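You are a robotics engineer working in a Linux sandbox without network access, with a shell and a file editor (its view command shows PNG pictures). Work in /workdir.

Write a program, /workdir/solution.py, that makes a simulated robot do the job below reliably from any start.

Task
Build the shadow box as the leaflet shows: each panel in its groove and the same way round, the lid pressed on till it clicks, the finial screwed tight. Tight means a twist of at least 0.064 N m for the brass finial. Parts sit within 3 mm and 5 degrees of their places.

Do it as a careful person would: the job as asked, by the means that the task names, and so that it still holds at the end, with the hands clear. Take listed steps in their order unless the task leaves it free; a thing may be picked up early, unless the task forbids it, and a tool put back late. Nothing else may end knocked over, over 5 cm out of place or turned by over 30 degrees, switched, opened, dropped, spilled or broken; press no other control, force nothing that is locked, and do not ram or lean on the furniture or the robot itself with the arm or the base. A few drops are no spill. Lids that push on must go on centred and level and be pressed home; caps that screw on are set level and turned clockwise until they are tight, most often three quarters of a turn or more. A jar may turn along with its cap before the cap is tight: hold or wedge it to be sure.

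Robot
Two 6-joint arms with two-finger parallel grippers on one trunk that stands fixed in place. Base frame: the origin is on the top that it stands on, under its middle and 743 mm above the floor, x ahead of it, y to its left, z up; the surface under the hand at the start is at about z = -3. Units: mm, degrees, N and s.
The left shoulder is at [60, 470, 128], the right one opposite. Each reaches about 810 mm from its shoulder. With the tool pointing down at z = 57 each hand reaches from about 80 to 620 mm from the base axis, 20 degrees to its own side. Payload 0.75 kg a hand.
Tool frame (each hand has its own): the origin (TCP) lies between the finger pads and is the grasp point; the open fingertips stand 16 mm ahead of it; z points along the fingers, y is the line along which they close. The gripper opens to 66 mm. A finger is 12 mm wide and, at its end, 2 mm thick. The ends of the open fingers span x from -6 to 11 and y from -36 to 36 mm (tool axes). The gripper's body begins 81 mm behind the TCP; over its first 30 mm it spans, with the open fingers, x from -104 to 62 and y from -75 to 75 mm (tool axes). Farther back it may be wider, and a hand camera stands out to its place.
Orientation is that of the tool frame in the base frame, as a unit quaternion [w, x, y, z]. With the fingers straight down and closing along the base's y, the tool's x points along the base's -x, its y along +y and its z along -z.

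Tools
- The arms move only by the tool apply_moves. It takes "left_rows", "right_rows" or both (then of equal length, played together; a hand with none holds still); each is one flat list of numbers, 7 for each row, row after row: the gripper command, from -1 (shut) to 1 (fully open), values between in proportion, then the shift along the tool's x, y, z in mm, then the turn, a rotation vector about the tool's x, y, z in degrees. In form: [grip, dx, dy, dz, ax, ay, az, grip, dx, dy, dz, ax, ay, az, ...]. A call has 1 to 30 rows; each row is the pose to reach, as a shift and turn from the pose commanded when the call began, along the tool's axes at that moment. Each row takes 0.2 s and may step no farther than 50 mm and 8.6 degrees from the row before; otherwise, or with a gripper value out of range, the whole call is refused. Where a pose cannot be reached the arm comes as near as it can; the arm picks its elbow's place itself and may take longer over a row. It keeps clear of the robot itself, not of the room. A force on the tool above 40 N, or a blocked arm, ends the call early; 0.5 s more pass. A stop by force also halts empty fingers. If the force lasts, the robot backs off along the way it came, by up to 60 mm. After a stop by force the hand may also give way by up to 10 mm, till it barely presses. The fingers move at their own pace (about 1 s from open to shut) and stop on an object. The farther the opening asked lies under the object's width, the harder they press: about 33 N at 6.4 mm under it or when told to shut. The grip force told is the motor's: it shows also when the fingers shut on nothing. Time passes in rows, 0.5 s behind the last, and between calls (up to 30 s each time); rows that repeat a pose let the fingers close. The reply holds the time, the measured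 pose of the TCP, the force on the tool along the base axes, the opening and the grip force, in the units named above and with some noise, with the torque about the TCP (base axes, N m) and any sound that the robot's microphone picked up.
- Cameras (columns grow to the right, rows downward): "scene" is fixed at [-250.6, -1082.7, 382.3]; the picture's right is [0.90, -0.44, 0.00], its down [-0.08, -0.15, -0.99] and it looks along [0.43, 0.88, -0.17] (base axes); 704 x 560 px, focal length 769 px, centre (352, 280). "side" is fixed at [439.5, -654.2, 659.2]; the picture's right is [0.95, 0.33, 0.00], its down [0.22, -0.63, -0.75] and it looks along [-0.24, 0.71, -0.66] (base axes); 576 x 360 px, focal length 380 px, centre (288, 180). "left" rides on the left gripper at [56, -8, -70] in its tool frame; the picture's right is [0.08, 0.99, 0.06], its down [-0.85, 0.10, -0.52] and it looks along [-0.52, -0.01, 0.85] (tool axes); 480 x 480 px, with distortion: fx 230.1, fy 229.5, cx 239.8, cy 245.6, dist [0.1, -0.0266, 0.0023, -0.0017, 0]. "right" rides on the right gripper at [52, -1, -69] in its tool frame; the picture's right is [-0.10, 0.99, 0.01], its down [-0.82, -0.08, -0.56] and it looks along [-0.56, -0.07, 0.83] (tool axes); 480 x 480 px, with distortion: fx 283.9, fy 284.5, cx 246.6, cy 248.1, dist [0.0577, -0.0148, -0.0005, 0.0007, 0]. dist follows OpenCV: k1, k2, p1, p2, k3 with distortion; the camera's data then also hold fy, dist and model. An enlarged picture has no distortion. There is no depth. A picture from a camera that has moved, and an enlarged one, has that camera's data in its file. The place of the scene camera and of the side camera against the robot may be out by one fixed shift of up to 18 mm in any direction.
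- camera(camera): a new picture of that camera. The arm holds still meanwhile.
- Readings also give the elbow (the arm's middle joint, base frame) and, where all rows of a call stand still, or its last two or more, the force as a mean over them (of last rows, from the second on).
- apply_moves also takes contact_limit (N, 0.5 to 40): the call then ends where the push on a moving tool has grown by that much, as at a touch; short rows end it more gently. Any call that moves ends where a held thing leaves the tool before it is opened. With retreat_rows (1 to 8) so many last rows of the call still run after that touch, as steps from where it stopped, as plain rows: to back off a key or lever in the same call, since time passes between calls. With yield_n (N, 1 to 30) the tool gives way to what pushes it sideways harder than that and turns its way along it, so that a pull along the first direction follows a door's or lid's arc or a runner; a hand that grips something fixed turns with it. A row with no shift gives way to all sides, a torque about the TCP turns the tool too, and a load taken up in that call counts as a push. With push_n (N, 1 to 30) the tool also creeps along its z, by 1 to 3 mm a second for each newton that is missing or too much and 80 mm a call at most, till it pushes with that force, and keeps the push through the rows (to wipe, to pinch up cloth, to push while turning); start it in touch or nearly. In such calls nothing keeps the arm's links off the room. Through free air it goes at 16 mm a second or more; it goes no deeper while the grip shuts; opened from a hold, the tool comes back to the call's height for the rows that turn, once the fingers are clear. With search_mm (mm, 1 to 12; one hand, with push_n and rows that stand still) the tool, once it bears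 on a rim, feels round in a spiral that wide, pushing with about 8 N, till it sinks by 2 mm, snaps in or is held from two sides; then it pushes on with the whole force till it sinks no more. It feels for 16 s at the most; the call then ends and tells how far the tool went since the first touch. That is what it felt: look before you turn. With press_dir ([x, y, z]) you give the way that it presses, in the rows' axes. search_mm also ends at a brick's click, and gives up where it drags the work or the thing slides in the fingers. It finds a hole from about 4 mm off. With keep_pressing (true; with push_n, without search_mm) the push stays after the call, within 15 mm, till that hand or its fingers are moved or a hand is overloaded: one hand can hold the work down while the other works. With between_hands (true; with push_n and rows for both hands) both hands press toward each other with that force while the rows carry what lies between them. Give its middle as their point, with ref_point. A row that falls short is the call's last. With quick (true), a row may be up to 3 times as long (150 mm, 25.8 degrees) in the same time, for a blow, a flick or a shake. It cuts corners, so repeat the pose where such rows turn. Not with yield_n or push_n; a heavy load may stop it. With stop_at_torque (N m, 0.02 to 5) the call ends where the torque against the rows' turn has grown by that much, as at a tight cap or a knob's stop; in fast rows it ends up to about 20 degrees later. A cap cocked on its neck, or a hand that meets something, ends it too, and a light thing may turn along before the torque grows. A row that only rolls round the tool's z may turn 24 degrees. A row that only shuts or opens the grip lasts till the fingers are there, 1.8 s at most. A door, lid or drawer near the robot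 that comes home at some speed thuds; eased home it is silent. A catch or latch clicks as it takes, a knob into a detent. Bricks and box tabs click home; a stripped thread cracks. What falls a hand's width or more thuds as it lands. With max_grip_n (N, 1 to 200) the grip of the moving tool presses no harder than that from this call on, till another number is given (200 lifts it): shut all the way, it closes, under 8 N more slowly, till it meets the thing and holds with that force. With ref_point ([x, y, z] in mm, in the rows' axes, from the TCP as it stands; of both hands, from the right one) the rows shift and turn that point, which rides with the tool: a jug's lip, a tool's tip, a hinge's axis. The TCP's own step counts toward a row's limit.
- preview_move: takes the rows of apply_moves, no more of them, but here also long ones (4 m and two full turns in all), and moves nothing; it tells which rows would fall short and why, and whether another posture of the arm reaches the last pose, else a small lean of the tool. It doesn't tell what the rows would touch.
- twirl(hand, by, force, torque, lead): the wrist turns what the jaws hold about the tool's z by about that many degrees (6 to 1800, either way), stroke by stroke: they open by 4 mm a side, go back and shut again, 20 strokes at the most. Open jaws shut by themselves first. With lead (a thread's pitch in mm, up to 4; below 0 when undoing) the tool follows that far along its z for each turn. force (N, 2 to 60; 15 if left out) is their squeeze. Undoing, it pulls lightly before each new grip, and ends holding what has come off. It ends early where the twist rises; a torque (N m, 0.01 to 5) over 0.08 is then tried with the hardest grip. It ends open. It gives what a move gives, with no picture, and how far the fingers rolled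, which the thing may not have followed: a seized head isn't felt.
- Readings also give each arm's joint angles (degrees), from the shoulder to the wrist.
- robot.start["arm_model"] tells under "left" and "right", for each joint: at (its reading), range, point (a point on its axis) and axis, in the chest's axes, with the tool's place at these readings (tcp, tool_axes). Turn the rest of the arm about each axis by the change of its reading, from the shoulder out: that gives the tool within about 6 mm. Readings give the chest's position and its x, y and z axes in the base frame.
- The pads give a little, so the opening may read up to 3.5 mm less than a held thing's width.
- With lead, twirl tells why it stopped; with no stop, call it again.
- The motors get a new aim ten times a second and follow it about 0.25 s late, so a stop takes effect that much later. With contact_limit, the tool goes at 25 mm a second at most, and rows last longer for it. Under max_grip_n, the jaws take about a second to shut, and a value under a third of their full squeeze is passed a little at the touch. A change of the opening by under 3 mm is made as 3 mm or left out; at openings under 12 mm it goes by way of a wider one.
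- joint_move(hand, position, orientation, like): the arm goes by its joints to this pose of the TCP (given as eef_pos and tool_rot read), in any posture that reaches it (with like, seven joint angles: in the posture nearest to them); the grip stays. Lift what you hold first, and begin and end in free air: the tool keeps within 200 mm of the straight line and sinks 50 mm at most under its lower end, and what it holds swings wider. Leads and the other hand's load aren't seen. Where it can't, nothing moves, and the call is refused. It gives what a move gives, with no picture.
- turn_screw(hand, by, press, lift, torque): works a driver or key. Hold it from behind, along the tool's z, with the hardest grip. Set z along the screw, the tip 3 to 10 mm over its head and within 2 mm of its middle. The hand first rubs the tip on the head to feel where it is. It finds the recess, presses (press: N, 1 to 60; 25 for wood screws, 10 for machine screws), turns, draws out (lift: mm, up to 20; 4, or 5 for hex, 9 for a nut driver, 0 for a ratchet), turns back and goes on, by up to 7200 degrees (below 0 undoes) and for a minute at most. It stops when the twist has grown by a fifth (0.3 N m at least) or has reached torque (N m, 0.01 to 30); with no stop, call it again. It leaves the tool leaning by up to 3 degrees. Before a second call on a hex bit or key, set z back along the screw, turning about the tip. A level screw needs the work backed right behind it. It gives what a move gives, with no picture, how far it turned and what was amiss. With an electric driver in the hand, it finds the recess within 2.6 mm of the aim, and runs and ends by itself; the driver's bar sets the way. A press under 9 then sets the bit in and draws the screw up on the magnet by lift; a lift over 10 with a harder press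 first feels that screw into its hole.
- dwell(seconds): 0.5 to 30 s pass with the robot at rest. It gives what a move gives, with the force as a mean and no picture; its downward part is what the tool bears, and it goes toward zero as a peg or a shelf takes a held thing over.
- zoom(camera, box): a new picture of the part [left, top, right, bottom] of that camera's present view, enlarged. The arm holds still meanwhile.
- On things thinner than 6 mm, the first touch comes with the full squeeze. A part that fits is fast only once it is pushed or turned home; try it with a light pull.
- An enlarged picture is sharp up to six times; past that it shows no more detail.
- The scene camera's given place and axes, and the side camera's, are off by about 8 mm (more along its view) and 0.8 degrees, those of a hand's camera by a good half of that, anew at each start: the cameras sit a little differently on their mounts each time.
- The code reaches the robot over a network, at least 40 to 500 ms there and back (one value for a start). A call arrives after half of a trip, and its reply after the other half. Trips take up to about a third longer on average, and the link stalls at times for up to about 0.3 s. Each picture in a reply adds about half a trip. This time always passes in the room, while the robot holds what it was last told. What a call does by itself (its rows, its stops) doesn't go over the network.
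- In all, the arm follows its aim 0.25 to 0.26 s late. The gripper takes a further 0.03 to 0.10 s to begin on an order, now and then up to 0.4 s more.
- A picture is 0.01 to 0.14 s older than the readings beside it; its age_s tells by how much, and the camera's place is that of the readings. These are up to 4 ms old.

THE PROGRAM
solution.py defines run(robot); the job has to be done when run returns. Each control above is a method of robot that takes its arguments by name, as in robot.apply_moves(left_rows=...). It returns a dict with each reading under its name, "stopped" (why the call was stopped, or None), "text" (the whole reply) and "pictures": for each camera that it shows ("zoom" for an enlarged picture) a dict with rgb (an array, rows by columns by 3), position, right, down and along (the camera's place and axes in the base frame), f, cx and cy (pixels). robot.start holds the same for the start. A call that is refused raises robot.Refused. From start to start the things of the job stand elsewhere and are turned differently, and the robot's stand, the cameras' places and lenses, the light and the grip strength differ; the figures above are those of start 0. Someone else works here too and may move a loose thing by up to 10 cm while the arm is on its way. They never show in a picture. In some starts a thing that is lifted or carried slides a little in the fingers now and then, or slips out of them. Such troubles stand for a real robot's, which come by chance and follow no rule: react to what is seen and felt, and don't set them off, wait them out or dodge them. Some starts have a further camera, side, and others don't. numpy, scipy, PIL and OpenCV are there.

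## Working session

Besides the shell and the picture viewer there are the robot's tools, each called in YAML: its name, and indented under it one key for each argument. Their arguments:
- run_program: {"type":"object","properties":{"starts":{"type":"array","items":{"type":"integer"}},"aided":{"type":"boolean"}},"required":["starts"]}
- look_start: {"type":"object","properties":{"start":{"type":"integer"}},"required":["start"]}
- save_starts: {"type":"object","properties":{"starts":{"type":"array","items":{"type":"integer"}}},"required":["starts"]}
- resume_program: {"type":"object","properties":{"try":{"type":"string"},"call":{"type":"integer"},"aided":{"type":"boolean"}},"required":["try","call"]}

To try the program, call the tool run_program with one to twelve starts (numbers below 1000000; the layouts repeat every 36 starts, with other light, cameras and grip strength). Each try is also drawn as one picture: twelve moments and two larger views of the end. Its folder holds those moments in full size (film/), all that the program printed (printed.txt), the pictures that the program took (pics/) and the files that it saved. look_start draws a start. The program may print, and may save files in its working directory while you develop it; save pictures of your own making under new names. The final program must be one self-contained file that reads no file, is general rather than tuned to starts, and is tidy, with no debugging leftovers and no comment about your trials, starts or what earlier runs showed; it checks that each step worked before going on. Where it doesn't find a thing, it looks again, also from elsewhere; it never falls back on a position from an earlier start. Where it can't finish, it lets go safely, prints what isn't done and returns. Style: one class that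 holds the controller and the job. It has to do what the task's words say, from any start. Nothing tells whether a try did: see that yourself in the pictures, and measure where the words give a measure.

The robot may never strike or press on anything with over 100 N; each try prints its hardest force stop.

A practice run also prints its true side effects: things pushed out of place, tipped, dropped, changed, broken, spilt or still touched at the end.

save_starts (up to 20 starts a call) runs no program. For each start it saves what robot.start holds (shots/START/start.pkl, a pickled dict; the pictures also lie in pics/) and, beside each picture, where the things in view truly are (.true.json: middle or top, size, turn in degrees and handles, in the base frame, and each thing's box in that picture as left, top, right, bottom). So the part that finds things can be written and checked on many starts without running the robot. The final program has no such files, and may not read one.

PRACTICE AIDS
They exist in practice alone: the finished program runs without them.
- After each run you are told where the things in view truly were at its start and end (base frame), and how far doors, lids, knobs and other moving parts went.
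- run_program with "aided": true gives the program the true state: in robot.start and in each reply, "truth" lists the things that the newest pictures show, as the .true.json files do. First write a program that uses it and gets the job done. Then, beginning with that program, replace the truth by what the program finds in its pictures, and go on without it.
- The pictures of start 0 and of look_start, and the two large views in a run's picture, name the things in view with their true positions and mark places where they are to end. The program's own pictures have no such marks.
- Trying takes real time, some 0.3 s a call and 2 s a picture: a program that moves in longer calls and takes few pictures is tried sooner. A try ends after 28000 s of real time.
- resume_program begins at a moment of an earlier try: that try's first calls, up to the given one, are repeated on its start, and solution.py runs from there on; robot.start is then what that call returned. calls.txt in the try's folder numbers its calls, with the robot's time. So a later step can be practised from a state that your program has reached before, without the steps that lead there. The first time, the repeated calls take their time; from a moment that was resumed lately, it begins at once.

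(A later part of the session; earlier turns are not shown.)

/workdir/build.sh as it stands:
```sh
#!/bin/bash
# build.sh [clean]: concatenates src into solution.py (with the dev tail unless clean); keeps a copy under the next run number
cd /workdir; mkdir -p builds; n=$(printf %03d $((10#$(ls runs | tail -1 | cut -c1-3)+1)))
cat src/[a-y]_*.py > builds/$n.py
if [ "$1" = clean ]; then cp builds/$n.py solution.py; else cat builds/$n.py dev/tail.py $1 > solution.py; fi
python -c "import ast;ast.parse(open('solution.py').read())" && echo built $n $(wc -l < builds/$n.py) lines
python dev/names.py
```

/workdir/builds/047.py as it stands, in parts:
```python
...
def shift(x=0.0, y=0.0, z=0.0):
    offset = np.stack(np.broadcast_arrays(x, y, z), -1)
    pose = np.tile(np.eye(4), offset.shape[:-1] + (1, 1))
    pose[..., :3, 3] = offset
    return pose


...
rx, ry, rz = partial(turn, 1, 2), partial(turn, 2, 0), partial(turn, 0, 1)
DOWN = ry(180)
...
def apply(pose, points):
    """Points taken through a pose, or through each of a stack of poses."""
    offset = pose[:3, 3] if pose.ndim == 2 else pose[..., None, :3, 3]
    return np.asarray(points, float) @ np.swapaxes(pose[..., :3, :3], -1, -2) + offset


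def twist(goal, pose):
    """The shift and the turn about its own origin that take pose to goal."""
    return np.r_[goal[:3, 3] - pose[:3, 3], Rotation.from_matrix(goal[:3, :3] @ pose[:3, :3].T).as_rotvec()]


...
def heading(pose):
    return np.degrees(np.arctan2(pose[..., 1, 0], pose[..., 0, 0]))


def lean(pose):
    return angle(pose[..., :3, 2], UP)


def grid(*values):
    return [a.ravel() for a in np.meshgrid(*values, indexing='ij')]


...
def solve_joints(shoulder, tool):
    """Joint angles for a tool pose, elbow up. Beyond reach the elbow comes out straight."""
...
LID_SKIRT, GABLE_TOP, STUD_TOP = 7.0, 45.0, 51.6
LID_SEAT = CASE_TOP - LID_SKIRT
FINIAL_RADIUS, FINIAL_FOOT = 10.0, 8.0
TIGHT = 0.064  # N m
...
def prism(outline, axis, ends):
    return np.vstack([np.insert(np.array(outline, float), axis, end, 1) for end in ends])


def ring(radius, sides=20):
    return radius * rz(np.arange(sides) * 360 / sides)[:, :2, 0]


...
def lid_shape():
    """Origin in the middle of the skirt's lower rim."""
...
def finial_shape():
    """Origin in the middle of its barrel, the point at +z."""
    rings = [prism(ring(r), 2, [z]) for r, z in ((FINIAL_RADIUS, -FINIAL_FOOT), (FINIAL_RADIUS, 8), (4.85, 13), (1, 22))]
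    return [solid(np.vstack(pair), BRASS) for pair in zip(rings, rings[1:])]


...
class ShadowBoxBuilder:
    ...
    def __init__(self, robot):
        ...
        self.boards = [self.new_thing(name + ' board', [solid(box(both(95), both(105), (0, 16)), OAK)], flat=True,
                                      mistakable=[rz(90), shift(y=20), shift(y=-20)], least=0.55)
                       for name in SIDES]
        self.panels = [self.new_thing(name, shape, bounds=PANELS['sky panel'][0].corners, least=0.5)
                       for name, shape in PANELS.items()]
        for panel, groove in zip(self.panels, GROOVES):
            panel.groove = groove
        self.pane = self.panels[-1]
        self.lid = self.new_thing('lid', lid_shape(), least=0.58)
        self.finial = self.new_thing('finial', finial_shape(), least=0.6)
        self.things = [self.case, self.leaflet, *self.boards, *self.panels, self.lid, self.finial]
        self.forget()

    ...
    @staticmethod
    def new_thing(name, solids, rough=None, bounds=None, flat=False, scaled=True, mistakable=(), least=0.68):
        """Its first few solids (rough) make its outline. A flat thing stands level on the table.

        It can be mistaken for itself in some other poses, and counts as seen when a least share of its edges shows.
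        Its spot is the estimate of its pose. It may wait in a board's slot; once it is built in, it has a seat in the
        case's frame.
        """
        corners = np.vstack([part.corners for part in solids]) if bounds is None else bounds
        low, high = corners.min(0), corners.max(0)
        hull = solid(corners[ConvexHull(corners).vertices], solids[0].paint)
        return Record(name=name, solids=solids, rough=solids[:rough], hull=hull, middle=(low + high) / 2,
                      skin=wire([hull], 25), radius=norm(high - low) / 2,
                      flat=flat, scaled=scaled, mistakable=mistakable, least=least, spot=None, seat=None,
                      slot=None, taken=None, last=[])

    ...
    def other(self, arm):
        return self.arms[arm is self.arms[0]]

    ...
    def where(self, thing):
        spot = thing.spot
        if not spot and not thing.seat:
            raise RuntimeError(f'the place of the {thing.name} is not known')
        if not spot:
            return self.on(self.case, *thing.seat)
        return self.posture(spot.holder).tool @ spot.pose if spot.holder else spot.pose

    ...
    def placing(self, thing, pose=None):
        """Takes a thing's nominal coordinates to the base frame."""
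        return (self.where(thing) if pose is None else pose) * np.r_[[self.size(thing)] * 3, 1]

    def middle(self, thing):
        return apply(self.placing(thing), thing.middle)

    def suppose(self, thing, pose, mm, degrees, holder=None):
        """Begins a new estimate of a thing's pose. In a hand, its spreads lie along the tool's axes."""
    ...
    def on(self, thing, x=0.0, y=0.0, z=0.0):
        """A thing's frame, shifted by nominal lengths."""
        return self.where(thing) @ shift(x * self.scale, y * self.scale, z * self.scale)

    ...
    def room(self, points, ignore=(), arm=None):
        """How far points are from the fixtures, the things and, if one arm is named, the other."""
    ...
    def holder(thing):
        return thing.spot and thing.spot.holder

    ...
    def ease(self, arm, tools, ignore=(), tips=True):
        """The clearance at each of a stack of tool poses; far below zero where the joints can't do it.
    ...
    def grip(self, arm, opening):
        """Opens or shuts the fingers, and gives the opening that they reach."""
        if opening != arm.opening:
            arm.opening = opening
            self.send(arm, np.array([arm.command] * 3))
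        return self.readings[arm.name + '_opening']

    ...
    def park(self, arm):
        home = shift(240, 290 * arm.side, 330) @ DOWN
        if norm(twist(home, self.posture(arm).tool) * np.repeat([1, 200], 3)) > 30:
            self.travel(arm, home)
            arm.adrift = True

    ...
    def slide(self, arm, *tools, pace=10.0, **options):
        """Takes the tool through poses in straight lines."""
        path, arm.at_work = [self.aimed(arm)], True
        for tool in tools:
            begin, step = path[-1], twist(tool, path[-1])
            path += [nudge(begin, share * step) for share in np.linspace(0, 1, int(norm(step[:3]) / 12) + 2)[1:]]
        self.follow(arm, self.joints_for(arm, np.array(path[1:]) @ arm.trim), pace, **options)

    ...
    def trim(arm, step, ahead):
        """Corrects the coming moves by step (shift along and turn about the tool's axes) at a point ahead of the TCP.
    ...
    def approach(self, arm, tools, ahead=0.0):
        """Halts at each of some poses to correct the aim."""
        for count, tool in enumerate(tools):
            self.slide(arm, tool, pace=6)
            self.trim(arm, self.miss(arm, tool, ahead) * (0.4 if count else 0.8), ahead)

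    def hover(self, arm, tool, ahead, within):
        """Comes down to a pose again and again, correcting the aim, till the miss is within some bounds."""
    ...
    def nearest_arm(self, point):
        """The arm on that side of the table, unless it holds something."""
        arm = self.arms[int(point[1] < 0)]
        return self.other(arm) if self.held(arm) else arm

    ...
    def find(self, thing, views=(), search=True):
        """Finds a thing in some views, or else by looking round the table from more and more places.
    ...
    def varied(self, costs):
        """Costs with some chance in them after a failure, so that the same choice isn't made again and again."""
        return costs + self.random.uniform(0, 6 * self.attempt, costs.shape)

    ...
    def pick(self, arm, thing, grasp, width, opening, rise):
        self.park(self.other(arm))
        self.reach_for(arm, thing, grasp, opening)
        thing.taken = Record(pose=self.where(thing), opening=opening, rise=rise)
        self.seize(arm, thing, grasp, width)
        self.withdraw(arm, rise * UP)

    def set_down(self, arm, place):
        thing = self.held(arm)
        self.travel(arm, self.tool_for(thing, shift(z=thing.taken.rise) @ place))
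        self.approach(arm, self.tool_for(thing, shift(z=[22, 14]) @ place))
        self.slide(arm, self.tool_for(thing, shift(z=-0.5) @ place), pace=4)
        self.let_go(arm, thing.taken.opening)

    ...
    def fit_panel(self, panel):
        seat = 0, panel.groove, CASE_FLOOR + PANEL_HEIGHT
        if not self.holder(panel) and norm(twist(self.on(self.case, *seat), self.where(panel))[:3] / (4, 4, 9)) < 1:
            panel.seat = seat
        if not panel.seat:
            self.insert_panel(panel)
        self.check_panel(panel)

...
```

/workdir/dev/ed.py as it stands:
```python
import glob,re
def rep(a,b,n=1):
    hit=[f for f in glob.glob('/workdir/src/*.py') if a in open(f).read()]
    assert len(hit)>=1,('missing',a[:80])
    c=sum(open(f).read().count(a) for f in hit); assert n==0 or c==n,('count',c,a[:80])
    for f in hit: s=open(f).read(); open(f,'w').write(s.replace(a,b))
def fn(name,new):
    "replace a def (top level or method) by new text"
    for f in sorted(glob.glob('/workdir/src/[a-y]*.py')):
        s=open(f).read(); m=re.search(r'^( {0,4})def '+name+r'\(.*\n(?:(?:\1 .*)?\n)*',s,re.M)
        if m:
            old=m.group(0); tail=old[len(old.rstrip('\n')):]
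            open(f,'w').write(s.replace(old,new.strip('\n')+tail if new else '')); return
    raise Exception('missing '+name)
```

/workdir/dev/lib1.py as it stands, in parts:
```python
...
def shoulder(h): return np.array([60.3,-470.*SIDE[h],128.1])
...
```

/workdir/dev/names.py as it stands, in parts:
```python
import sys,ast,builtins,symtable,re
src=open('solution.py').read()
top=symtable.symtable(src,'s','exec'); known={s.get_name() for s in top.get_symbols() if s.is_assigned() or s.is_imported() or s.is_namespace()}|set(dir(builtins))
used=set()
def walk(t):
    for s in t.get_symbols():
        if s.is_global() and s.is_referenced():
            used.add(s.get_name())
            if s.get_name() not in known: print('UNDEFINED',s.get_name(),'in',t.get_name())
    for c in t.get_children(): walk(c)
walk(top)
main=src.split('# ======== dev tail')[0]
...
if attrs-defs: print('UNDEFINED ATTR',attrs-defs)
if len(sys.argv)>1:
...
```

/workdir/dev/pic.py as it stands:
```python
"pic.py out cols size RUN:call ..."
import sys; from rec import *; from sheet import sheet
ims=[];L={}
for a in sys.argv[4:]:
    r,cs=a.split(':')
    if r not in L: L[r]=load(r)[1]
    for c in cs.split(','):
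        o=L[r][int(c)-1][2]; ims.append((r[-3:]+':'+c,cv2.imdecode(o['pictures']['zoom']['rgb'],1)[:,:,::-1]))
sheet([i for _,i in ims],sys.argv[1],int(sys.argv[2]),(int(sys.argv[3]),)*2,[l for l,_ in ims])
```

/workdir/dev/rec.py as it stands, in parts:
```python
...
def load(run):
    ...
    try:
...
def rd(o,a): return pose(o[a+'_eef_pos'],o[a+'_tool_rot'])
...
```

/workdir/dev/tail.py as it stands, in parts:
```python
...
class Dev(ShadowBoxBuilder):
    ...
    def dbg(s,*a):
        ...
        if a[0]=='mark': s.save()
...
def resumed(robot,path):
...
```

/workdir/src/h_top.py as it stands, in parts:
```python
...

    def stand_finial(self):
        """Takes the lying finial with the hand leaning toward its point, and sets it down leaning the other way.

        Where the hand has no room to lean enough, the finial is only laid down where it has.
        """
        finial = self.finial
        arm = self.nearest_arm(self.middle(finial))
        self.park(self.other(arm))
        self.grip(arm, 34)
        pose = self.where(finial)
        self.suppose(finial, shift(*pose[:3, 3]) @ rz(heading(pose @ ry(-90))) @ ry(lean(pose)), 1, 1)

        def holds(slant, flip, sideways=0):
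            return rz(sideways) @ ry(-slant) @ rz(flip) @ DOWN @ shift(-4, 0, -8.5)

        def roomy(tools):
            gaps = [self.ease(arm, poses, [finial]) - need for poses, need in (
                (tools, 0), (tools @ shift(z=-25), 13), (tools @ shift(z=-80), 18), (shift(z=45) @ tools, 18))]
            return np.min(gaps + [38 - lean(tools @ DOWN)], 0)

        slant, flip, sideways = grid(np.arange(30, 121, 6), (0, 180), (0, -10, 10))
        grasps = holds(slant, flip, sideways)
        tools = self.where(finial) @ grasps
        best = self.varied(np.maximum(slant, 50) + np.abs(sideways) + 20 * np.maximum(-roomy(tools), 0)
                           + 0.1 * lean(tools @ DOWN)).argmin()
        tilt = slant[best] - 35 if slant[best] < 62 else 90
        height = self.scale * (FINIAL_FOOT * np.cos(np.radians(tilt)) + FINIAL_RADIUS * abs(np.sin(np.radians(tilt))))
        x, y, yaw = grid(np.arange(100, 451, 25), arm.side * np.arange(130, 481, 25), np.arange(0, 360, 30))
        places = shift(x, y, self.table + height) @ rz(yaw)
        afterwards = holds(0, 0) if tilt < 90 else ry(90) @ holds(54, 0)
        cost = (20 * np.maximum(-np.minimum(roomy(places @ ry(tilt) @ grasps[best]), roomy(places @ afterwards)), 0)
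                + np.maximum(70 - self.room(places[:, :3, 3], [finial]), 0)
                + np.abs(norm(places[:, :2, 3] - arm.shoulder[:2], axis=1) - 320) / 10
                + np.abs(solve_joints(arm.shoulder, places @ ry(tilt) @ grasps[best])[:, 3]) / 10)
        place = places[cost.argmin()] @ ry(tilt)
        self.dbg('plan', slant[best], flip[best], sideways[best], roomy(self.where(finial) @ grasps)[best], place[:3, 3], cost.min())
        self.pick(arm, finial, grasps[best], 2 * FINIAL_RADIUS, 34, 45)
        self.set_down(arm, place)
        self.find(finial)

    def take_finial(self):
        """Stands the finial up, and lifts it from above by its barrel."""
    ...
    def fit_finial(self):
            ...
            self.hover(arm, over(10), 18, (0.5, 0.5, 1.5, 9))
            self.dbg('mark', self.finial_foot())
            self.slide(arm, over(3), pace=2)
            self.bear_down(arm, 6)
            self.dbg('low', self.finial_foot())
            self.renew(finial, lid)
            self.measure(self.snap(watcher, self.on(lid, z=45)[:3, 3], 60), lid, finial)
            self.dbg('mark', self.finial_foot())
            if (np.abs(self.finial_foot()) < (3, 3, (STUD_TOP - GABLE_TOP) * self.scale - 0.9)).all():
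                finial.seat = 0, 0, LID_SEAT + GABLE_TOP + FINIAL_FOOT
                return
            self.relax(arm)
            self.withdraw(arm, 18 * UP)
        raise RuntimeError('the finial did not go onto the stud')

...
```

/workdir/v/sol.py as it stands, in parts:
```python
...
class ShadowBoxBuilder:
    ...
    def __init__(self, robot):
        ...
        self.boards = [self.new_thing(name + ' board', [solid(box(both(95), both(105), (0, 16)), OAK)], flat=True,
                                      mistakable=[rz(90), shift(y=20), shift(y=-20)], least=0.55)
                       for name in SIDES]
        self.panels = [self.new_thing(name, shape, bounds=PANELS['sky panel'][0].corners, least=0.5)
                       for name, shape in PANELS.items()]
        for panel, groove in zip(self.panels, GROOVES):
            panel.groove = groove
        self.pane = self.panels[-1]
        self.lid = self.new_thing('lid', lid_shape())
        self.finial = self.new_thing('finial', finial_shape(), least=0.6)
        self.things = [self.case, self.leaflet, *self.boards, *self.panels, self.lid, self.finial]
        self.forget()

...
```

```bash
cd /workdir && cat lg; ./lg 047_start207 "> fit_finial" 40 zzz | cut -c1-200; ./lg 047_start207 "> calibrate" 30 zzz | cut -c1-150
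```

```text
#!/bin/bash
# lg RUN FROMPATTERN [lines]
for r in /workdir/runs/$1*; do echo == $(basename $r); sed -n "/$2/,\$p" $r/log.txt | tr -s ' ' | sed 's/ cpu.*//; s/ t[0-9]*\]/]/; s/\[ /[/g; s/ \]/]/g; s/-0\. /0 /g; s/\. / /g; s/misfit/m/' | grep -Ev "${4:-^$}" | cut -c1-170 | head -${3:-60}; done
== 047_start207
[489] > fit_finial
[489] > stand_finial
[491] plan 96 180 10 -8.34 [375 430 2.2] 19.83
[491] > pick left finial
[496] see 496 l finial 0.86 122 [0.1 0.5 0.1 0.1 -0.1 -0.3] m 0.13
[501] TEXT ['stopped in row 2 (left hand): the force on the tool passed its limit at 64 N (the readings are from after the stop); the commanded pose is now the measured o
[501] FAIL pick stopped in row 2 (left hand): the force on the tool passed its limit at 64 N (the readings are from after the stop); the commanded pose is now the measure
[501] FAIL stand_finial stopped in row 2 (left hand): the force on the tool passed its limit at 64 N (the readings are from after the stop); the commanded pose is now the
[501] FAIL fit_finial stopped in row 2 (left hand): the force on the tool passed its limit at 64 N (the readings are from after the stop); the commanded pose is now the m
[501] > recover finial
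[501] > clear_hands
[509] see 509 l case 0.96 207 [0.4 0.4 0 0 0 0.1] m 0.16
[509] > find finial
[526] see 523 l finial 0.91 122 [0 0 0 0.5 0.5 0.] m 0.14
[526] see 526 l finial 0.85 126 [0.3 0.3 1 0.7 0 -0.1] m 0.35
[527] > fit_finial
[527] > stand_finial
[528] plan 102 180 10 -7.64 [375 405 2.2] 23.41
[528] > pick left finial
[533] see 533 l finial 0.85 128 [-0.5 0.3 0.1 0.1 -0.1 -0.4] m 0.22
[537] TEXT ['stopped in row 3 (left hand): the force on the tool passed its limit at 45 N (the readings are from after the stop); the commanded pose is now the measured o
[537] FAIL pick stopped in row 3 (left hand): the force on the tool passed its limit at 45 N (the readings are from after the stop); the commanded pose is now the measure
[537] FAIL stand_finial stopped in row 3 (left hand): the force on the tool passed its limit at 45 N (the readings are from after the stop); the commanded pose is now the
[537] FAIL fit_finial stopped in row 3 (left hand): the force on the tool passed its limit at 45 N (the readings are from after the stop); the commanded pose is now the m
[537] > recover finial
[537] > clear_hands
[545] see 545 l case 1.00 225 [-0.3 0 0 0 0 -0.1] m 0.32
[545] > find finial
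[561] see 558 l finial 0.99 116 [0 0 0 0 0 0.] m 0.00
[561] see 561 l finial 0.88 126 [-0.2 0.4 0.9 -0.3 0.2 -0.1] m 0.43
[562] > fit_finial
[562] > stand_finial
[563] plan 102 180 10 -7.87 [375 405 2.2] 23.40
[563] > pick left finial
[568] see 568 l finial 0.86 129 [-0.2 0.2 -0.1 0.1 -0.1 -0.3] m 0.15
[573] TEXT ['stopped in row 2 (left hand): the force on the tool passed its limit at 62 N (the readings are from after the stop); the commanded pose is now the measured o
[573] FAIL pick stopped in row 2 (left hand): the force on the tool passed its limit at 62 N (the readings are from after the stop); the commanded pose is now the measure
[573] FAIL stand_finial stopped in row 2 (left hand): the force on the tool passed its limit at 62 N (the readings are from after the stop); the commanded pose is now the
[573] FAIL fit_finial stopped in row 2 (left hand): the force on the tool passed its limit at 62 N (the readings are from after the stop); the commanded pose is now the m
[573] > recover finial
== 047_start207
[0] > calibrate
[33] > find case
[33] see 32 r case 0.95 311 [-1.1 -2.6 -7.9 0 0 -1.5] m 39.24
[33] see 15 l case 0.83 290 [0.1 2.1 -0.1 0 0 0.1] m 2.68
[33] see 18 l case 0.90 325 [-2.6 1.8 -1.9 0 0 0.4] m 0.44
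[33] see 23 r case 0.90 216 [-2 -1.6 0.1 0 0 -0.3] m 0.78
[33] see 29 r case 0.87 199 [0.2 -1.1 -0.5 0 0 0.] m 0.36
[33] see 12 l case 0.80 161 [1.4 0 -1 0 0 -0.2] m 0.10
[33] see 9 l case 0.85 222 [-0.1 -1 -0.2 0 0 -0.] m 0.25
[33] see 26 r case 0.79 124 [0 -0.5 0 0 0 -0.] m 0.19
[33] > find leaflet
[33] see 26 r leaflet 0.80 207 [-0.1 -0.4 -1.7 0 0 0.] m 0.72
[33] see 29 r leaflet 0.80 199 [0.6 -1.7 -1 0 0 -0.1] m 1.11
[33] see 32 r leaflet 0.67 260 [-0.4 -1 0.4 0 0 -0.] m 0.70
[33] see 18 l leaflet 0.76 202 [0 0.7 1 0 0 -0.] m 1.51
[33] see 23 r leaflet 0.82 103 [0 -0.1 -0.1 0 0 0.] m 0.47
[33] see 15 l leaflet 0.96 102 [0.2 -0.2 -0.1 0 0 -0.] m 0.29
[33] see 12 l leaflet 0.82 91 [0 0.1 0.1 0 0 -0.] m 0.93
[33] see 9 l leaflet 0.79 48 [0.1 0.1 0.1 0 0 -0.] m 0.34
[38] see 38 l case 0.92 499 [-1.1 -0.2 0.5 0 0 0.1] m 0.26
[43] see 43 l case 0.91 646 [-0.7 0.8 0.3 0 0 0.1] m 0.75
[48] MISS 48 l case 0.18 694 [0 0 0 0 0 0.]
[52] MISS 52 l case 0.12 611 [0 0 0 0 0 0.]
[55] MISS 55 l case 0.15 678 [0 0 0 0 0 0.]
[58] MISS 58 l case 0.12 657 [0 0 0 0 0 0.]
[59] FAIL calibrate the case was not seen well enough
[59] > recover
[59] > clear_hands
[59] > calibrate
[89] > find case
```

View /workdir/runs/047_start207/film.png

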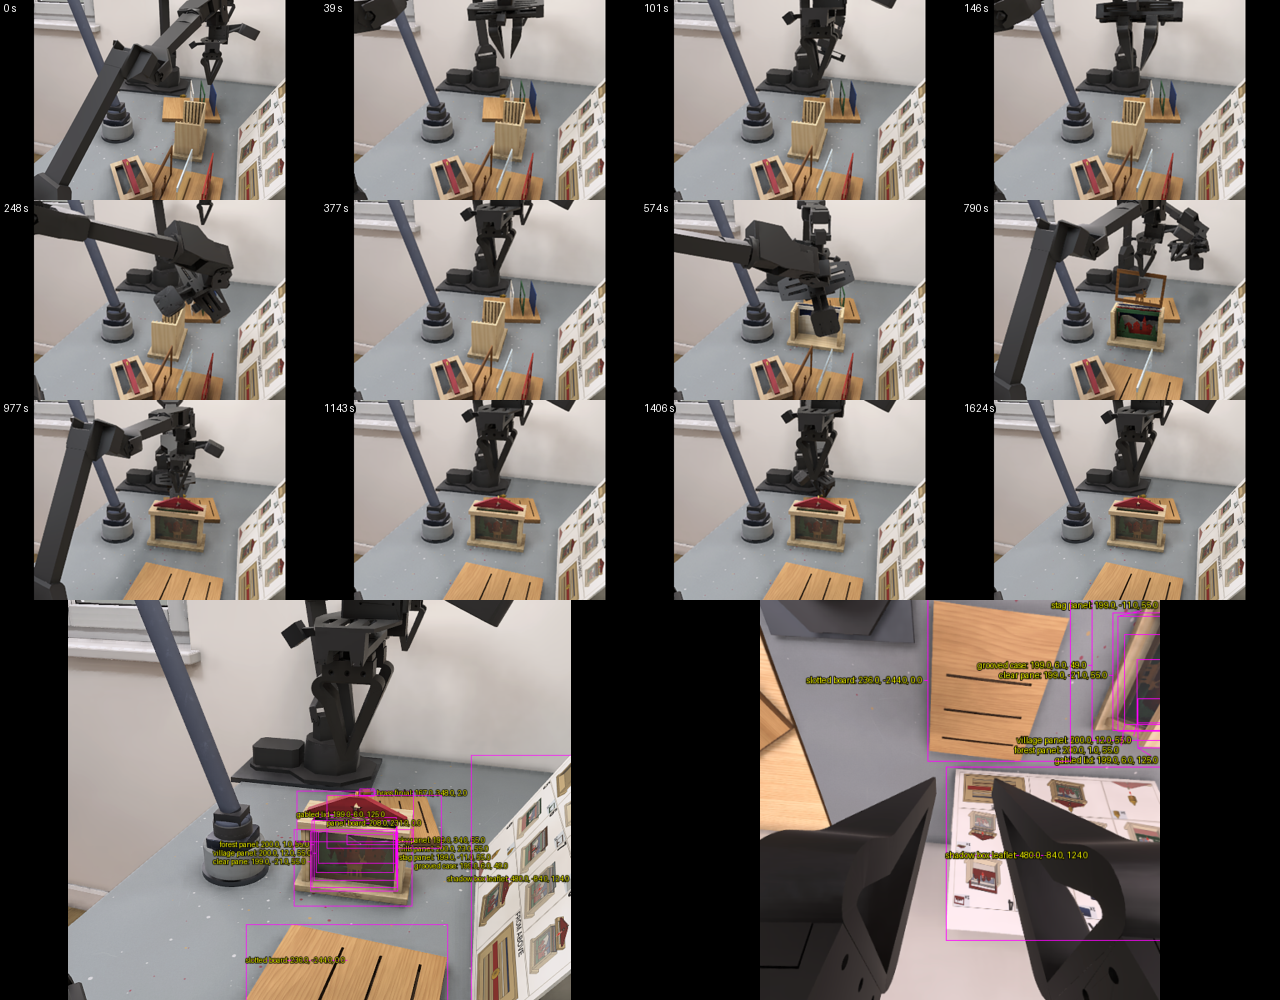

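```bash
cd /workdir && ./py dev/pic.py v/a.png 4 380 047_start207:496,520,523,526; sed -n 126,158p src/b_shapes.py; ./py - <<'EOF'
from rec import load
import numpy as np
r=load('047_start207')
print(type(r), len(r))
EOF
cat dev/rec.py
```

```text
def finger_shape(opening):
    sections = (((-0.5, 9.3), (-0.8, 1), 15), ((-12.8, 16.4), (2.5, 16.3), -20), ((-24, 22.5), (5, 30), -50))
    return [solid(np.vstack([box(xs, side * np.add(ys, opening / 2), [z]) for xs, ys, z in pair]))
            for pair in zip(sections, sections[1:]) for side in (1, -1)]


# From the back groove to the front one, each as the leaflet shows it from the front.
PANELS = {
    'sky panel': [solid(box(both(70), both(1.5), (-100, 0)), NAVY),
                  solid(prism(ring(7.3, 12) + (33, -22.2), 1, (-1.51, -1.5)), YELLOW)],
    'hills panel': panel_shape(WHITE, 48, (-61, 48, -61, 63, -50, 66.5, -36, 69, -22, 65.5, 8, 48),
                               (6, 48, 28, 56.5, 46, 60, 61, 57.5, 61, 48)),
    'village panel': panel_shape(RED, 28, (-41, 28, -41, 43.5, -30, 51.5, -19, 43.5, -19, 28),
                                 (-14, 28, -14, 49, -4, 57, 6, 49, 6, 28), (14, 28, 14, 60, 19.5, 80, 25, 60, 25, 28),
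                                 (25, 28, 25, 44, 36, 52.5, 48, 44, 48, 28)),
    'forest panel': panel_shape(GREEN, 18, *fir(-50, 58), *fir(-32.3, 26.5), *fir(52, 40)),
    'stag panel': panel_shape(BROWN, 10, (-9, 22, -9, 31, -5, 32.5, 14.5, 32.5, 14.5, 22),
                              (9.5, 32.5, 12.5, 39.5, 16, 41.5, 21.5, 39.5, 21.5, 35.5, 14.5, 32.5),
                              (12.5, 39.5, 8, 48, 10, 49, 15, 41), (14, 41, 16.7, 49, 19, 48, 16.5, 41),
                              *[(x - 1.6, 10, x - 1.6, 22, x + 1.6, 22, x + 1.6, 10) for x in (-7.3, -2.2, 7, 12.7)]),
    'clear pane': [solid(box(both(70), both(1.5), (-11, 0)), FROST)],
}
HAND_BODY = [solid(box(both(22), both(74), (-112, -82))), solid(box((-104, 62), both(24), (-135, -83))),
             solid(box(both(28), both(32), (-230, -110)))]
# The robot's own mast and arm bases, and the nearest that walls or other things behind the bases can be.
FIXTURES = [solid(prism(ring(55, 8), 2, (-20, 110))),
            solid(np.vstack([box(both(25), both(25), [100]), box((-350, -150), both(25), [600])]))]
HOUSING = prism([(x, y) for x, half in ((-205, 100), (61, 100), (105, 56)) for y in both(half)], 2, (0, 85.4))
FIXTURES += [solid(part + (60, 470 * side, 0)) for side in (1, -1) for part in (
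    box((-215, 106), both(108), (-20, 8)), 0.93 * HOUSING, prism(ring(66, 12), 2, (0, 150)))]
FIXTURES += [wall(shift(166, 595)), wall(shift(166, 595) @ rz(-14)), wall(shift(y=-670) @ rz(180))]


<class 'tuple'> 2
"joint command vs reading for each move of a recorded run"
import sys,glob,pickle; sys.path[:0]=['/workdir/dev','/workdir']
exec(open('/workdir/src/a_geometry.py').read())
np.set_printoptions(suppress=True,precision=2,linewidth=220)
def load(run):
    f=open(glob.glob(f'/workdir/runs/{run}')[0]+'/rec.pkl','rb'); st=pickle.load(f); R=[]
    try:
        while 1: R.append(pickle.load(f))
    except EOFError: return st,[r for r in R if not isinstance(r[2],str)]
def pose(p,q):
    T=shift(*p); T[:3,:3]=Rotation.from_quat(np.roll(q,-1)).as_matrix(); return T
def rd(o,a): return pose(o[a+'_eef_pos'],o[a+'_tool_rot'])
SH={a:np.array([60.3,470*s,128.1]) for a,s in SIDES.items()}
def moves(run):
    st,R=load(run); C={a:rd(st,a) for a in SIDES}; out=[]; last=st
    for n,(nm,k,o) in enumerate(R,1):
        for a in SIDES:
            if nm=='joint_move' and k['hand']==a: C[a]=pose(k['position'],k['orientation'])
            if a+'_rows' in k:
                r=np.reshape(k[a+'_rows'],(-1,7)); S=shift(*r[:,1:4].T); S[:,:3,:3]=Rotation.from_rotvec(r[:,4:],degrees=True).as_matrix()
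                P=C[a]@S; q=solve_joints(SH[a],rd(o,a))
                out.append(Record(n=n,a=a,c0=solve_joints(SH[a],C[a]),path=solve_joints(SH[a],P),q0=solve_joints(SH[a],rd(last,a)),q=q,tau=weight_torques(links(SH[a],q)),o=o,k=k,T=rd(o,a),C=P[-1])); C[a]=P[-1]
        if nm!='zoom': last=o
    return out
if __name__=='__main__':
    for m in moves(sys.argv[1]):
        if int(sys.argv[2])<=m.n<=int(sys.argv[3]): print(m.n,m.a[0],len(m.path),'dc',m.path[-1]-m.c0,'c-q',m.path[-1]-m.q,'F',np.array(m.o[m.a+'_wrist_force']))
```

View /workdir/v/a.png

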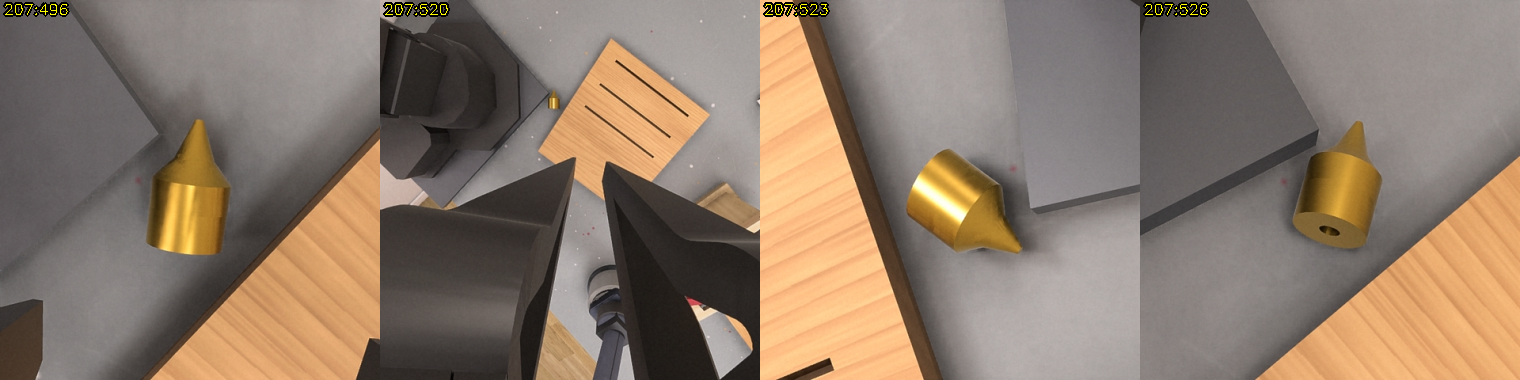

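```bash
cd /workdir && ./py - <<'EOF'
from rec import *
st,R=load('047_start207')
for n in list(range(497,503))+list(range(535,538))+list(range(571,574)):
    nm,k,o=R[n-1]
    print(n,nm,len(k.get('left_rows',[]))//7,o['left_eef_pos'],np.round(rd(o,'left')[:3,2],2),o['left_wrist_force'],o['left_wrist_torque'],o['left_joint angles'],o['left_opening'])
print(R[500][2]['text'][:300])
EOF
```

```text
497 apply_moves 3 [171.6, 328.2, 88.5] [-0.02  0.24 -0.97] [0.5, -1.2, 0.2] [-0.01, -0.04, 0.01] [58.7, -18.1, 0.0, 138.0, -6.5, 73.1, -75.8] 33.9
498 apply_moves 12 [168.5, 339.0, 39.6] [-0.02  0.25 -0.97] [0.1, -0.3, 0.3] [0.02, 0.05, 0.02] [58.0, -13.0, 0.0, 145.0, -7.4, 61.3, -75.3] 33.9
499 apply_moves 4 [168.5, 340.8, 27.4] [-0.02  0.25 -0.97] [1.1, -0.1, 0.8] [0.0, 0.03, 0.02] [57.7, -11.0, 0.0, 146.3, -7.7, 58.0, -75.2] 33.9
500 apply_moves 3 [169.0, 340.8, 24.9] [-0.02  0.25 -0.97] [-4.5, 3.8, 37.5] [-0.37, -0.23, 0.02] [57.5, -10.6, 0.0, 146.6, -7.7, 57.2, -75.0] 31.6
501 apply_moves 3 [168.4, 341.2, 25.1] [-0.03  0.25 -0.97] [-1.7, 1.1, 8.3] [-0.18, -0.12, -0.03] [57.5, -10.7, 0.0, 146.6, -7.6, 57.3, -75.0] 33.3
502 apply_moves 3 [168.4, 341.3, 25.2] [-0.03  0.25 -0.97] [0.2, 0.8, -0.3] [0.02, 0.05, 0.05] [57.5, -10.8, 0.0, 146.6, -7.6, 57.3, -75.0] 33.6
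535 apply_moves 11 [167.5, 336.8, 39.0] [ 0.05  0.31 -0.95] [-0.8, 0.2, 1.5] [0.04, 0.02, 0.0] [63.5, -11.3, 0.0, 144.5, -12.0, 62.5, -67.5] 33.9
536 apply_moves 3 [167.2, 337.3, 29.4] [ 0.05  0.31 -0.95] [-1.4, 0.0, 4.3] [-0.02, -0.02, 0.0] [63.5, -9.7, 0.0, 145.4, -12.3, 59.9, -67.3] 33.6
537 apply_moves 3 [166.6, 339.5, 25.6] [ 0.05  0.31 -0.95] [-0.6, -0.6, -2.4] [-0.03, -0.01, 0.01] [63.3, -9.3, 0.0, 146.1, -12.4, 59.0, -67.0] 33.9
571 apply_moves 5 [168.0, 339.2, 27.5] [ 0.05  0.31 -0.95] [0.7, -0.1, 1.6] [0.02, 0.05, 0.03] [63.3, -9.6, 0.0, 145.9, -12.7, 59.3, -66.8] 33.9
572 apply_moves 3 [168.1, 339.2, 24.0] [ 0.06  0.31 -0.95] [-6.7, 1.8, 31.8] [-0.34, -0.24, -0.02] [63.3, -9.1, 0.0, 146.3, -13.0, 58.1, -66.4] 31.9
573 apply_moves 3 [167.6, 339.6, 23.6] [ 0.06  0.3  -0.95] [-2.5, 0.4, 9.8] [-0.21, -0.14, -0.04] [63.2, -9.7, 0.0, 146.8, -12.8, 57.7, -66.1] 33.1
t: 1004.1
left_eef_pos: [168.4, 341.2, 25.1]
left_tool_rot: [-0.122, 0.924, 0.361, 0.033]
left_wrist_force: [-1.7, 1.1, 8.3]
left_wrist_torque: [-0.18, -0.12, -0.03]
left_opening: 33.3
left_gripper_force: 0.0
left_joint angles: [57.5, -10.7, 0.0, 146.6, -7.6, 57.3, -75.0]
left_elbow: [60.9, 468.0, 4
```

```bash
cd /workdir && ./lg 047_start211 "> fit_finial" 200 "see|approach|rolled|> " | cut -c1-150 | head -70; grep -h "> fit_finial" runs/047_start211/log.txt | head -1; for r in 204 205 206 208 209 210 212 213 214 215; do echo $r $(grep -h "> fit_finial" runs/047_start$r/log.txt | head -1 | sed 's/.*scale//') $(sed -n '/> fit_finial/,$p' runs/047_start$r/log.txt | grep -A3 " low " | grep " mark" | sed 's/.*mark//' | tr -s ' '); done
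```

```text
== 047_start211
[615] plan 54 180 10 -0.53 [100 155 6.3] 3.01
[626] grip 19.10
[661] grip 19.40
[677] hover [0.4 0.3 2.9 -0.] [0.4 0.4 -3.7 0.] [-0.6 -0.5 2.1 -0.] [0 -0.5 -0.3 -0.]
[677] mark [-0.5 0 9.7]
[678] low [-0.3 -0.2 7.7]
[680] mark [0.2 -2.8 7.7]
[693] hover [1.3 0.6 1.7 -0.1] [-0.4 0.7 3.1 -0.] [-0.2 0.3 0.1 0.2]
[693] mark [0.2 -0.2 10.1]
[694] low [0 -0.6 5.7]
[696] mark [-0.3 -1.8 7.9]
[708] hover [0.2 0.8 -0.9 -0.1] [-0.4 0.3 -0.8 -0.1]
[708] mark [0.3 -0.4 9.2]
[711] low [-0.3 -0.2 6.]
[713] mark [-0.1 -1.8 8.1]
[728] hover [0.3 0.7 -0.1 -0.1] [0.3 -0.7 0 -0.1] [0.8 0 -2 -0.1] [0.2 0.3 2.7 0.2] [0.1 -0.5 -0.1 0.2]
[728] mark [-0.5 0.1 9.9]
[730] low [-0.2 -0.5 7.9]
[732] mark [0 -0.6 7.9]
[734] FAIL fit_finial the finial did not go onto the stud
[779] grip 19.00
[792] hover [0.5 1.1 1.9 0.4] [0.4 0.5 1.2 -0.1]
[792] mark [-0.5 -0.4 11.2]
[793] low [-0.5 -0.2 5.9]
[795] mark [-0.4 -0.5 6.]
[807] hover [1.1 -0.1 -2.1 0.1] [-0.5 0.4 0.4 -0.]
[807] mark [-0.4 0.6 10.4]
[809] low [-0.4 1.4 7.9]
[811] mark [-0.5 1.5 7.9]
[823] hover [0.1 -0.2 3.2 -0.] [-0.5 0.1 -0.5 0.1]
[823] mark [0 0.5 9.5]
[824] low [0 0.6 6.]
[826] mark [-0.4 -0.4 5.9]
[840] hover [-0.5 -0.3 3.3 0.2] [0.2 -0.4 -4 0.2] [-0.3 0.6 2.7 -0.] [0 -0.1 -1.5 -0.]
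[840] mark [0.1 0 8.5]
[841] low [0.1 0.4 8.]
[843] mark [-1.6 2.9 7.7]
[845] FAIL fit_finial the finial did not go onto the stud
[888] grip 19.20
[904] hover [-0.9 -0.4 2.7 0.] [0 -0.5 -2 -0.2] [1.2 0 -3.8 -0.1] [-0.1 0 -1.7 0.1]
[904] mark [0 0.1 8.3]
[905] low [0.1 0.6 8.1]
[907] mark [-1.1 2.9 7.6]
[920] hover [-0.7 0.4 0.8 0.1] [1.8 -1.3 -0.3 -0.4] [-0.4 0.6 1.1 -0.]
[920] mark [-0.5 0.4 11.1]
[922] low [-0.3 0.8 5.8]
[924] mark [-0.3 -0.9 5.7]
[939] hover [0.5 -0.1 1.5 0.3] [0.1 -0.4 0.7 -0.2]
[940] grip 18.10
[955] hover [0.1 0 1.7 0.1] [-0.3 -0.5 0 0.1]
[956] grip 18.10
[972] hover [0.7 0 -1.3 -0.] [-0.2 0.2 -0.8 -0.]
[973] grip 18.10
[988] hover [0.2 -0.2 -0.2 0.3]
[989] grip 18.70
[1006] hover [-0.8 -0.3 1.7 0.1] [0.9 0.2 -1.7 0.1] [0.7 -0.2 0.8 -0.]
[1007] grip 18.80
[1021] hover [0 -0.1 -1.1 0.1]
[1022] grip 18.80
[1038] hover [0.1 -0.1 -0.3 0.3]
[1039] grip 18.80
[1054] hover [0.3 0.1 -0.7 0.3]
[1055] grip 18.70
[1058] TEXT ['stopped in row 15 (left hand): the torque grew by the amount asked; the commanded pose is now the measured one']
[1062] snug [0 0 20 15.] [-0.1 -0.2 7.1]
[1068] seat [0.5 -0.7 -0.5]
[1072] END
[613 t1330] > fit_finial cpu 109 scale 1.0178
204 0.9475 [-0. 0.8 4.2]
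205 1.0372 [ 0.4 -1. 3.8]
206 0.9223 [-0.2 -0.9 5. ]
208 1.0110 [ 0.4 -0.9 7.7] [-0.2 0.8 4.9]
209 1.0343 [ 0.1 -0.9 4.7]
210 0.9314 [0.2 0.4 4.9]
212 0.9949 [-0. 0.7 4.7]
213 0.9435 [ 0.9 -2.1 7.2] [-0.1 1. 4.1]
214 0.9923 [-0.2 0.5 5.4]
215 0.9501 [-0.1 0.8 4.9]
```

```bash
cd /workdir && ./lg 047_start208 "left the tool" 42 "approach|  see" | cut -c1-150; ./lg 047_start208 "> fit_lid" 60 "approach|> clear|> recover" | cut -c1-110 | grep -v "see .* lid" | head -32; ./lg 047_start214 "> fit_lid" 30 "approach" | cut -c1-150
```

```text
== 047_start208
[152] TEXT ['stopped in row 14 (left hand): the held thing left the tool; the commanded pose is now the measured one']
[152] FAIL fit_panel stopped in row 14 (left hand): the held thing left the tool; the commanded pose is now the measured one
[152] > recover sky panel
[152] > clear_hands
[163] see 163 r case 0.90 584 [0.1 -0.6 0 0 0 -0.3] m 1.79
[163] > find_again sky panel
[171] > find left board
[171] see 171 l left board 1.00 197 [0 1.2 -0.1 0 0 -0.] m 2.99
[171] see 168 l left board 0.99 119 [-0.1 -0.5 -0.1 0 0 0.] m 4.93
[181] > find right board
[181] see 181 r right board 0.99 210 [0.1 -0.1 -0.1 0 0 0.] m 3.56
[181] see 177 r right board 0.98 207 [0.5 0.4 0 0 0 -0.1] m 3.81
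[181] see 168 l hills panel 0.97 334 [-0.1 -0.5 0.2 -0.1 0.1 -0.] m 0.02
[181] see 171 l hills panel 0.98 337 [0.5 0.5 -0.7 0.1 0.1 0.1] m 2.06
[181] see 177 r village panel 0.83 383 [0.2 0.3 0 0 0 -0.1] m 0.02
[181] see 181 r village panel 0.96 268 [0.2 -0.4 -0.3 0.1 0.1 0.2] m 0.49
[181] see 168 l forest panel 0.91 271 [0.2 -0.4 -0.3 -0.1 0.3 -0.] m 0.09
[181] see 171 l forest panel 0.97 316 [0.3 0.4 -0.3 0.1 -0.2 0.] m 1.36
[181] see 177 r stag panel 0.80 349 [-0.2 0.2 0.6 0.2 -0.7 0.] m 0.19
[181] see 181 r stag panel 0.74 387 [0.3 -0.3 -0.7 -0.1 0.1 0.] m 1.01
[181] see 177 r clear pane 0.99 199 [0 0.3 0.4 0.1 0.9 -0.] m 0.90
[181] see 181 r clear pane 0.98 197 [0.3 -0.2 -0.4 0 -0.2 0.] m 0.85
[181] > find sky panel
[201] see 201 l sky panel 0.95 118 [-0.4 -0.5 0.2 0.5 -0.7 2.5] m 0.16
[201] see 195 l sky panel 0.95 111 [7.2 0 -2.4 -0.2 -5.1 -0.5] m 0.50
[201] see 198 l sky panel 0.94 102 [-0.4 0.9 0 0.5 0.1 -0.1] m 0.49
[201] located [204.9 30.8 56.2] 177.40 true None None
[202] > fit_panel sky panel
[202] > take_panel sky panel
[202] > drag sky panel
[202] drag 2130.67 [11.5 9.6 0.] -6.77
[202] FAIL drag there is no hold on the sky panel
[202] FAIL take_panel there is no hold on the sky panel
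[202] FAIL fit_panel there is no hold on the sky panel
[202] > recover sky panel
[202] > clear_hands
[206] see 206 r case 0.97 548 [-0.4 0.4 0.1 0 0 0.2] m 3.46
[206] > find_again sky panel
[215] > find left board
[215] see 215 l left board 0.86 207 [-0.6 -0.5 0 0 0 -0.] m 0.72
[215] see 211 l left board 0.96 121 [0.1 0.2 0 0 0 -0.] m 1.52
[223] > find right board
== 047_start208
[500] > fit_lid
[500] > pick left lid
[511] grip 11.30
[518] see 518 r case 0.83 223 [1.1 -0.7 0 0 0 -0.1] m 0.70
[523] MISS 523 r case 0.67 306 [0 0 0 0 0 0.]
[523] FAIL fit_lid the case is not where it should be
[530] see 530 r case 0.98 514 [-0.6 0.6 0 0 0 -0.2] m 2.11
[531] > fit_lid
[538] see 538 r case 0.88 224 [0.3 -0.5 0 0 0 0.1] m 1.07
[543] MISS 543 r case 0.66 322 [0 0 0 0 0 0.]
[543] FAIL fit_lid the case is not where it should be
[550] see 550 r case 0.99 480 [-0.2 0.4 0 0 0 -0.1] m 0.48
[551] > fit_lid
[558] see 558 r case 0.89 240 [0.4 -0.3 0 0 0 0.1] m 1.04
[563] MISS 563 r case 0.66 371 [0 0 0 0 0 0.]
[563] FAIL fit_lid the case is not where it should be
[570] see 570 r case 0.97 512 [-0.8 0.1 0 0 0 -0.1] m 1.13
[571] > fit_lid
[578] see 578 r case 0.90 239 [0.4 -0.3 0 0 0 0.2] m 0.55
[583] MISS 583 r case 0.65 344 [0 0 0 0 0 0.]
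[583] FAIL fit_lid the case is not where it should be
[590] see 590 r case 0.97 489 [0.2 0.2 0 0 0 -0.2] m 0.68
[591] > fit_lid
[598] see 598 r case 0.87 242 [0.2 -0.2 0 0 0 0.2] m 0.51
[603] see 603 r case 0.70 331 [-0.3 -0.1 0 0 0 -0.] m 1.24
[608] hover [-1.7 1 3.2 0.] [0.9 -1 -0.5 -0.1] [0.8 -0.5 -0.9 -0.] [0.1 -1 -0.6 0.1] [0.4 0.5 1.3 0.]
[610] pressed 2.37 [0.7 0.6 10.1]
[612] pressed 2.38 [0.5 0.9 16.4]
[613] TEXT ['heard: snap']
[614] pressed 1.22 [0.8 2.6 25.3]
[614] > check_lid
== 047_start214
[469] > fit_lid
[469] > pick right lid
[475] see 475 r lid 0.87 815 [-0.2 -0.8 0.8 0.1 -0.2 -0.5] m 0.11
[481] grip 10.90
[487] see 487 l lid 0.83 601 [0 0.1 0 0.1 -0.1 0.1] m 0.48
[487] see 487 l case 0.75 288 [0 -0.3 0 0 0 -0.3] m 0.37
[492] see 492 l lid 0.87 583 [-0.2 0 -0.2 0.1 0 -0.] m 1.01
[492] see 492 l case 0.85 307 [-0.1 0.1 0 0 0 0.1] m 4.93
[495] hover [2.3 0.5 2.9 -0.2] [0.8 0.2 -0.1 -0.3] [0.7 0.1 -0.2 0.1]
[496] pressed 6.34 [-0.2 0.2 9.2]
[496] FAIL fit_lid the lid did not go over the rim
[496] > recover lid
[496] > clear_hands
[505] see 505 l case 0.97 493 [-0.3 0 0 0 0 -0.] m 0.84
[506] > fit_lid
[512] see 512 l lid 0.90 591 [0.9 0.1 -3.3 -0.2 -0.4 -0.1] m 0.05
[512] see 512 l case 0.74 272 [0.3 -0.3 0 0 0 0.] m 0.32
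[517] see 517 l lid 0.88 595 [-0.3 -0.2 -0.2 -0.1 0 -0.1] m 1.33
[517] see 517 l case 0.75 285 [0.1 -0.1 0 0 0 -0.] m 4.71
[519] hover [-1.9 -0.4 -1.6 0.2] [0.6 -0.5 0.9 0.1]
[521] pressed 2.42 [-0.5 1.6 8.2]
[524] TEXT ['heard: snap']
[524] pressed 1.34 [0.9 1.9 17.8]
[524] > check_lid
[531] see 531 l lid 0.91 623 [-0.1 0.4 -0.2 0.1 0.2 0.1] m 0.00
[531] see 531 l case 0.83 228 [-0.1 0.4 0 0 0 -0.1] m 0.21
[531] seat 1.00
[531] > fit_finial
[531] > stand_finial
[533] plan 54 0 0 0.11 [375 430 12.7] 1.23
```

```bash
cd /workdir && cat > v/e.py <<'EOF'
from ed import *
rep("self.new_thing('lid', lid_shape(), least=0.58)","self.new_thing('lid', lid_shape())")
rep("self.new_thing('finial', finial_shape(), least=0.6)","self.new_thing('finial', finial_shape())")
rep("least=0.68):","least=0.58):")
rep("(STUD_TOP - GABLE_TOP) * self.scale - 0.9)","(STUD_TOP - GABLE_TOP) * self.scale)")
rep("""        if not self.holder(panel) and norm(twist(self.on(self.case, *seat), self.where(panel))[:3] / (4, 4, 9)) < 1:
            panel.seat = seat
""","""        off = apply(inv(self.placing(self.case)), self.middle(panel)) - seat - panel.middle
        if not self.holder(panel) and norm(off / (4, 4, 9)) < 1:
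            panel.seat = seat
""")
rep("FINIAL_RADIUS, FINIAL_FOOT = 10.0, 8.0","FINIAL_RADIUS, FINIAL_FOOT, FINIAL_POINT = 10.0, 8.0, 22.0")
rep("""    rings = [prism(ring(r), 2, [z]) for r, z in ((FINIAL_RADIUS, -FINIAL_FOOT), (FINIAL_RADIUS, 8), (4.85, 13), (1, 22))]
""","""    profile = (FINIAL_RADIUS, -FINIAL_FOOT), (FINIAL_RADIUS, 8), (4.85, 13), (1, FINIAL_POINT)
    rings = [prism(ring(radius), 2, [z]) for radius, z in profile]
""")
fn('stand_finial','''    def stand_finial(self):
        """Takes the lying finial with the hand leaning toward its point, and sets it down leaning the other way.

        Where the hand has no room for that, the finial is only laid down where it has, if need be held by its ends.
        """
        finial = self.finial
        arm = self.nearest_arm(self.middle(finial))
        self.park(self.other(arm))
        pose = self.where(finial)
        self.suppose(finial, shift(*pose[:3, 3]) @ rz(heading(pose @ ry(-90))) @ ry(lean(pose)), 1, 1)

        def holds(slant, roll, sideways=0):
            return rz(sideways) @ ry(-slant) @ rz(roll) @ DOWN @ shift(-4, 0, -8.5)

        def cramped(tools):
            lacks = [weight * (need - self.ease(arm, poses, [finial])) for poses, need, weight in (
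                (tools, 0, 3), (tools @ shift(z=-25), 13, 1), (tools @ shift(z=-80), 18, 1), (shift(z=45) @ tools, 18, 1))]
            return 20 * np.maximum(np.max(lacks + [lean(tools @ DOWN) - 38], 0), 0)

        def plan(width, along, slants, rolls):
            self.grip(arm, width + 13)
            slant, roll, sideways = grid(slants, rolls, (0, -10, 10, -20, 20))
            grasps = shift(z=along * self.scale) @ holds(slant, roll, sideways)
            tools = self.where(finial) @ grasps
            cost = self.varied(np.maximum(slant, 50) + np.abs(sideways) + cramped(tools) + lean(tools @ DOWN) / 10 + 5 * along)
            self.dbg('plan', cost.min(), *[a[cost.argmin()] for a in (slant, roll, sideways, cramped(tools))])
            return cost.min(), width, slant[cost.argmin()], grasps[cost.argmin()]

        _, width, slant, grasp = min(plan(2 * FINIAL_RADIUS, 0, np.arange(30, 121, 6), (0, 180)),
                                     plan(FINIAL_POINT + FINIAL_FOOT, (FINIAL_POINT - FINIAL_FOOT) / 2, 90, (90, 270)))
        self.grip(arm, width + 13)
        if self.ease(arm, self.where(finial)[None] @ grasp, [finial]) < -3:
            raise RuntimeError('there is no hold on the finial')
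        tilt = slant - 35 if slant < 62 else 90
        height = self.scale * (FINIAL_FOOT * np.cos(np.radians(tilt)) + FINIAL_RADIUS * abs(np.sin(np.radians(tilt))))
        x, y, yaw = grid(np.arange(100, 451, 25), arm.side * np.arange(130, 481, 25), np.arange(0, 360, 30))
        places = shift(x, y, self.table + height) @ rz(yaw)
        tools = places @ ry(tilt) @ grasp
        cost = (cramped(tools) + cramped(places @ (holds(0, 0) if tilt < 90 else ry(90) @ holds(54, 0)))
                + np.maximum(70 - self.room(places[:, :3, 3], [finial]), 0)
                + np.abs(norm(places[:, :2, 3] - arm.shoulder[:2], axis=1) - 320) / 10
                + np.abs(solve_joints(arm.shoulder, tools)[:, 3]) / 10)
        self.dbg('place', places[cost.argmin()][:3, 3], cost.min())
        self.pick(arm, finial, grasp, width, width + 13, 45)
        self.set_down(arm, places[cost.argmin()] @ ry(tilt))
        self.find(finial)
''')
rep("""            self.slide(arm, tool, pace=6)
            self.trim(""","""            self.slide(arm, tool, pace=6)
            if self.readings[arm.name + '_wrist_force'][2] > 22:
                raise RuntimeError(f'the {arm.name} hand has met something')
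            self.trim(""")
EOF
./py v/e.py; cat > dev/x.py <<'EOF'
def run(robot):
    B=resumed(robot,'/workdir/runs/047_start207/state489.pkl')
    try: B.take_finial(); print('taken')
    except RuntimeError as e: print('ERR',e)
EOF
./build.sh dev/x.py
```

```text
built 048 2035 lines
```

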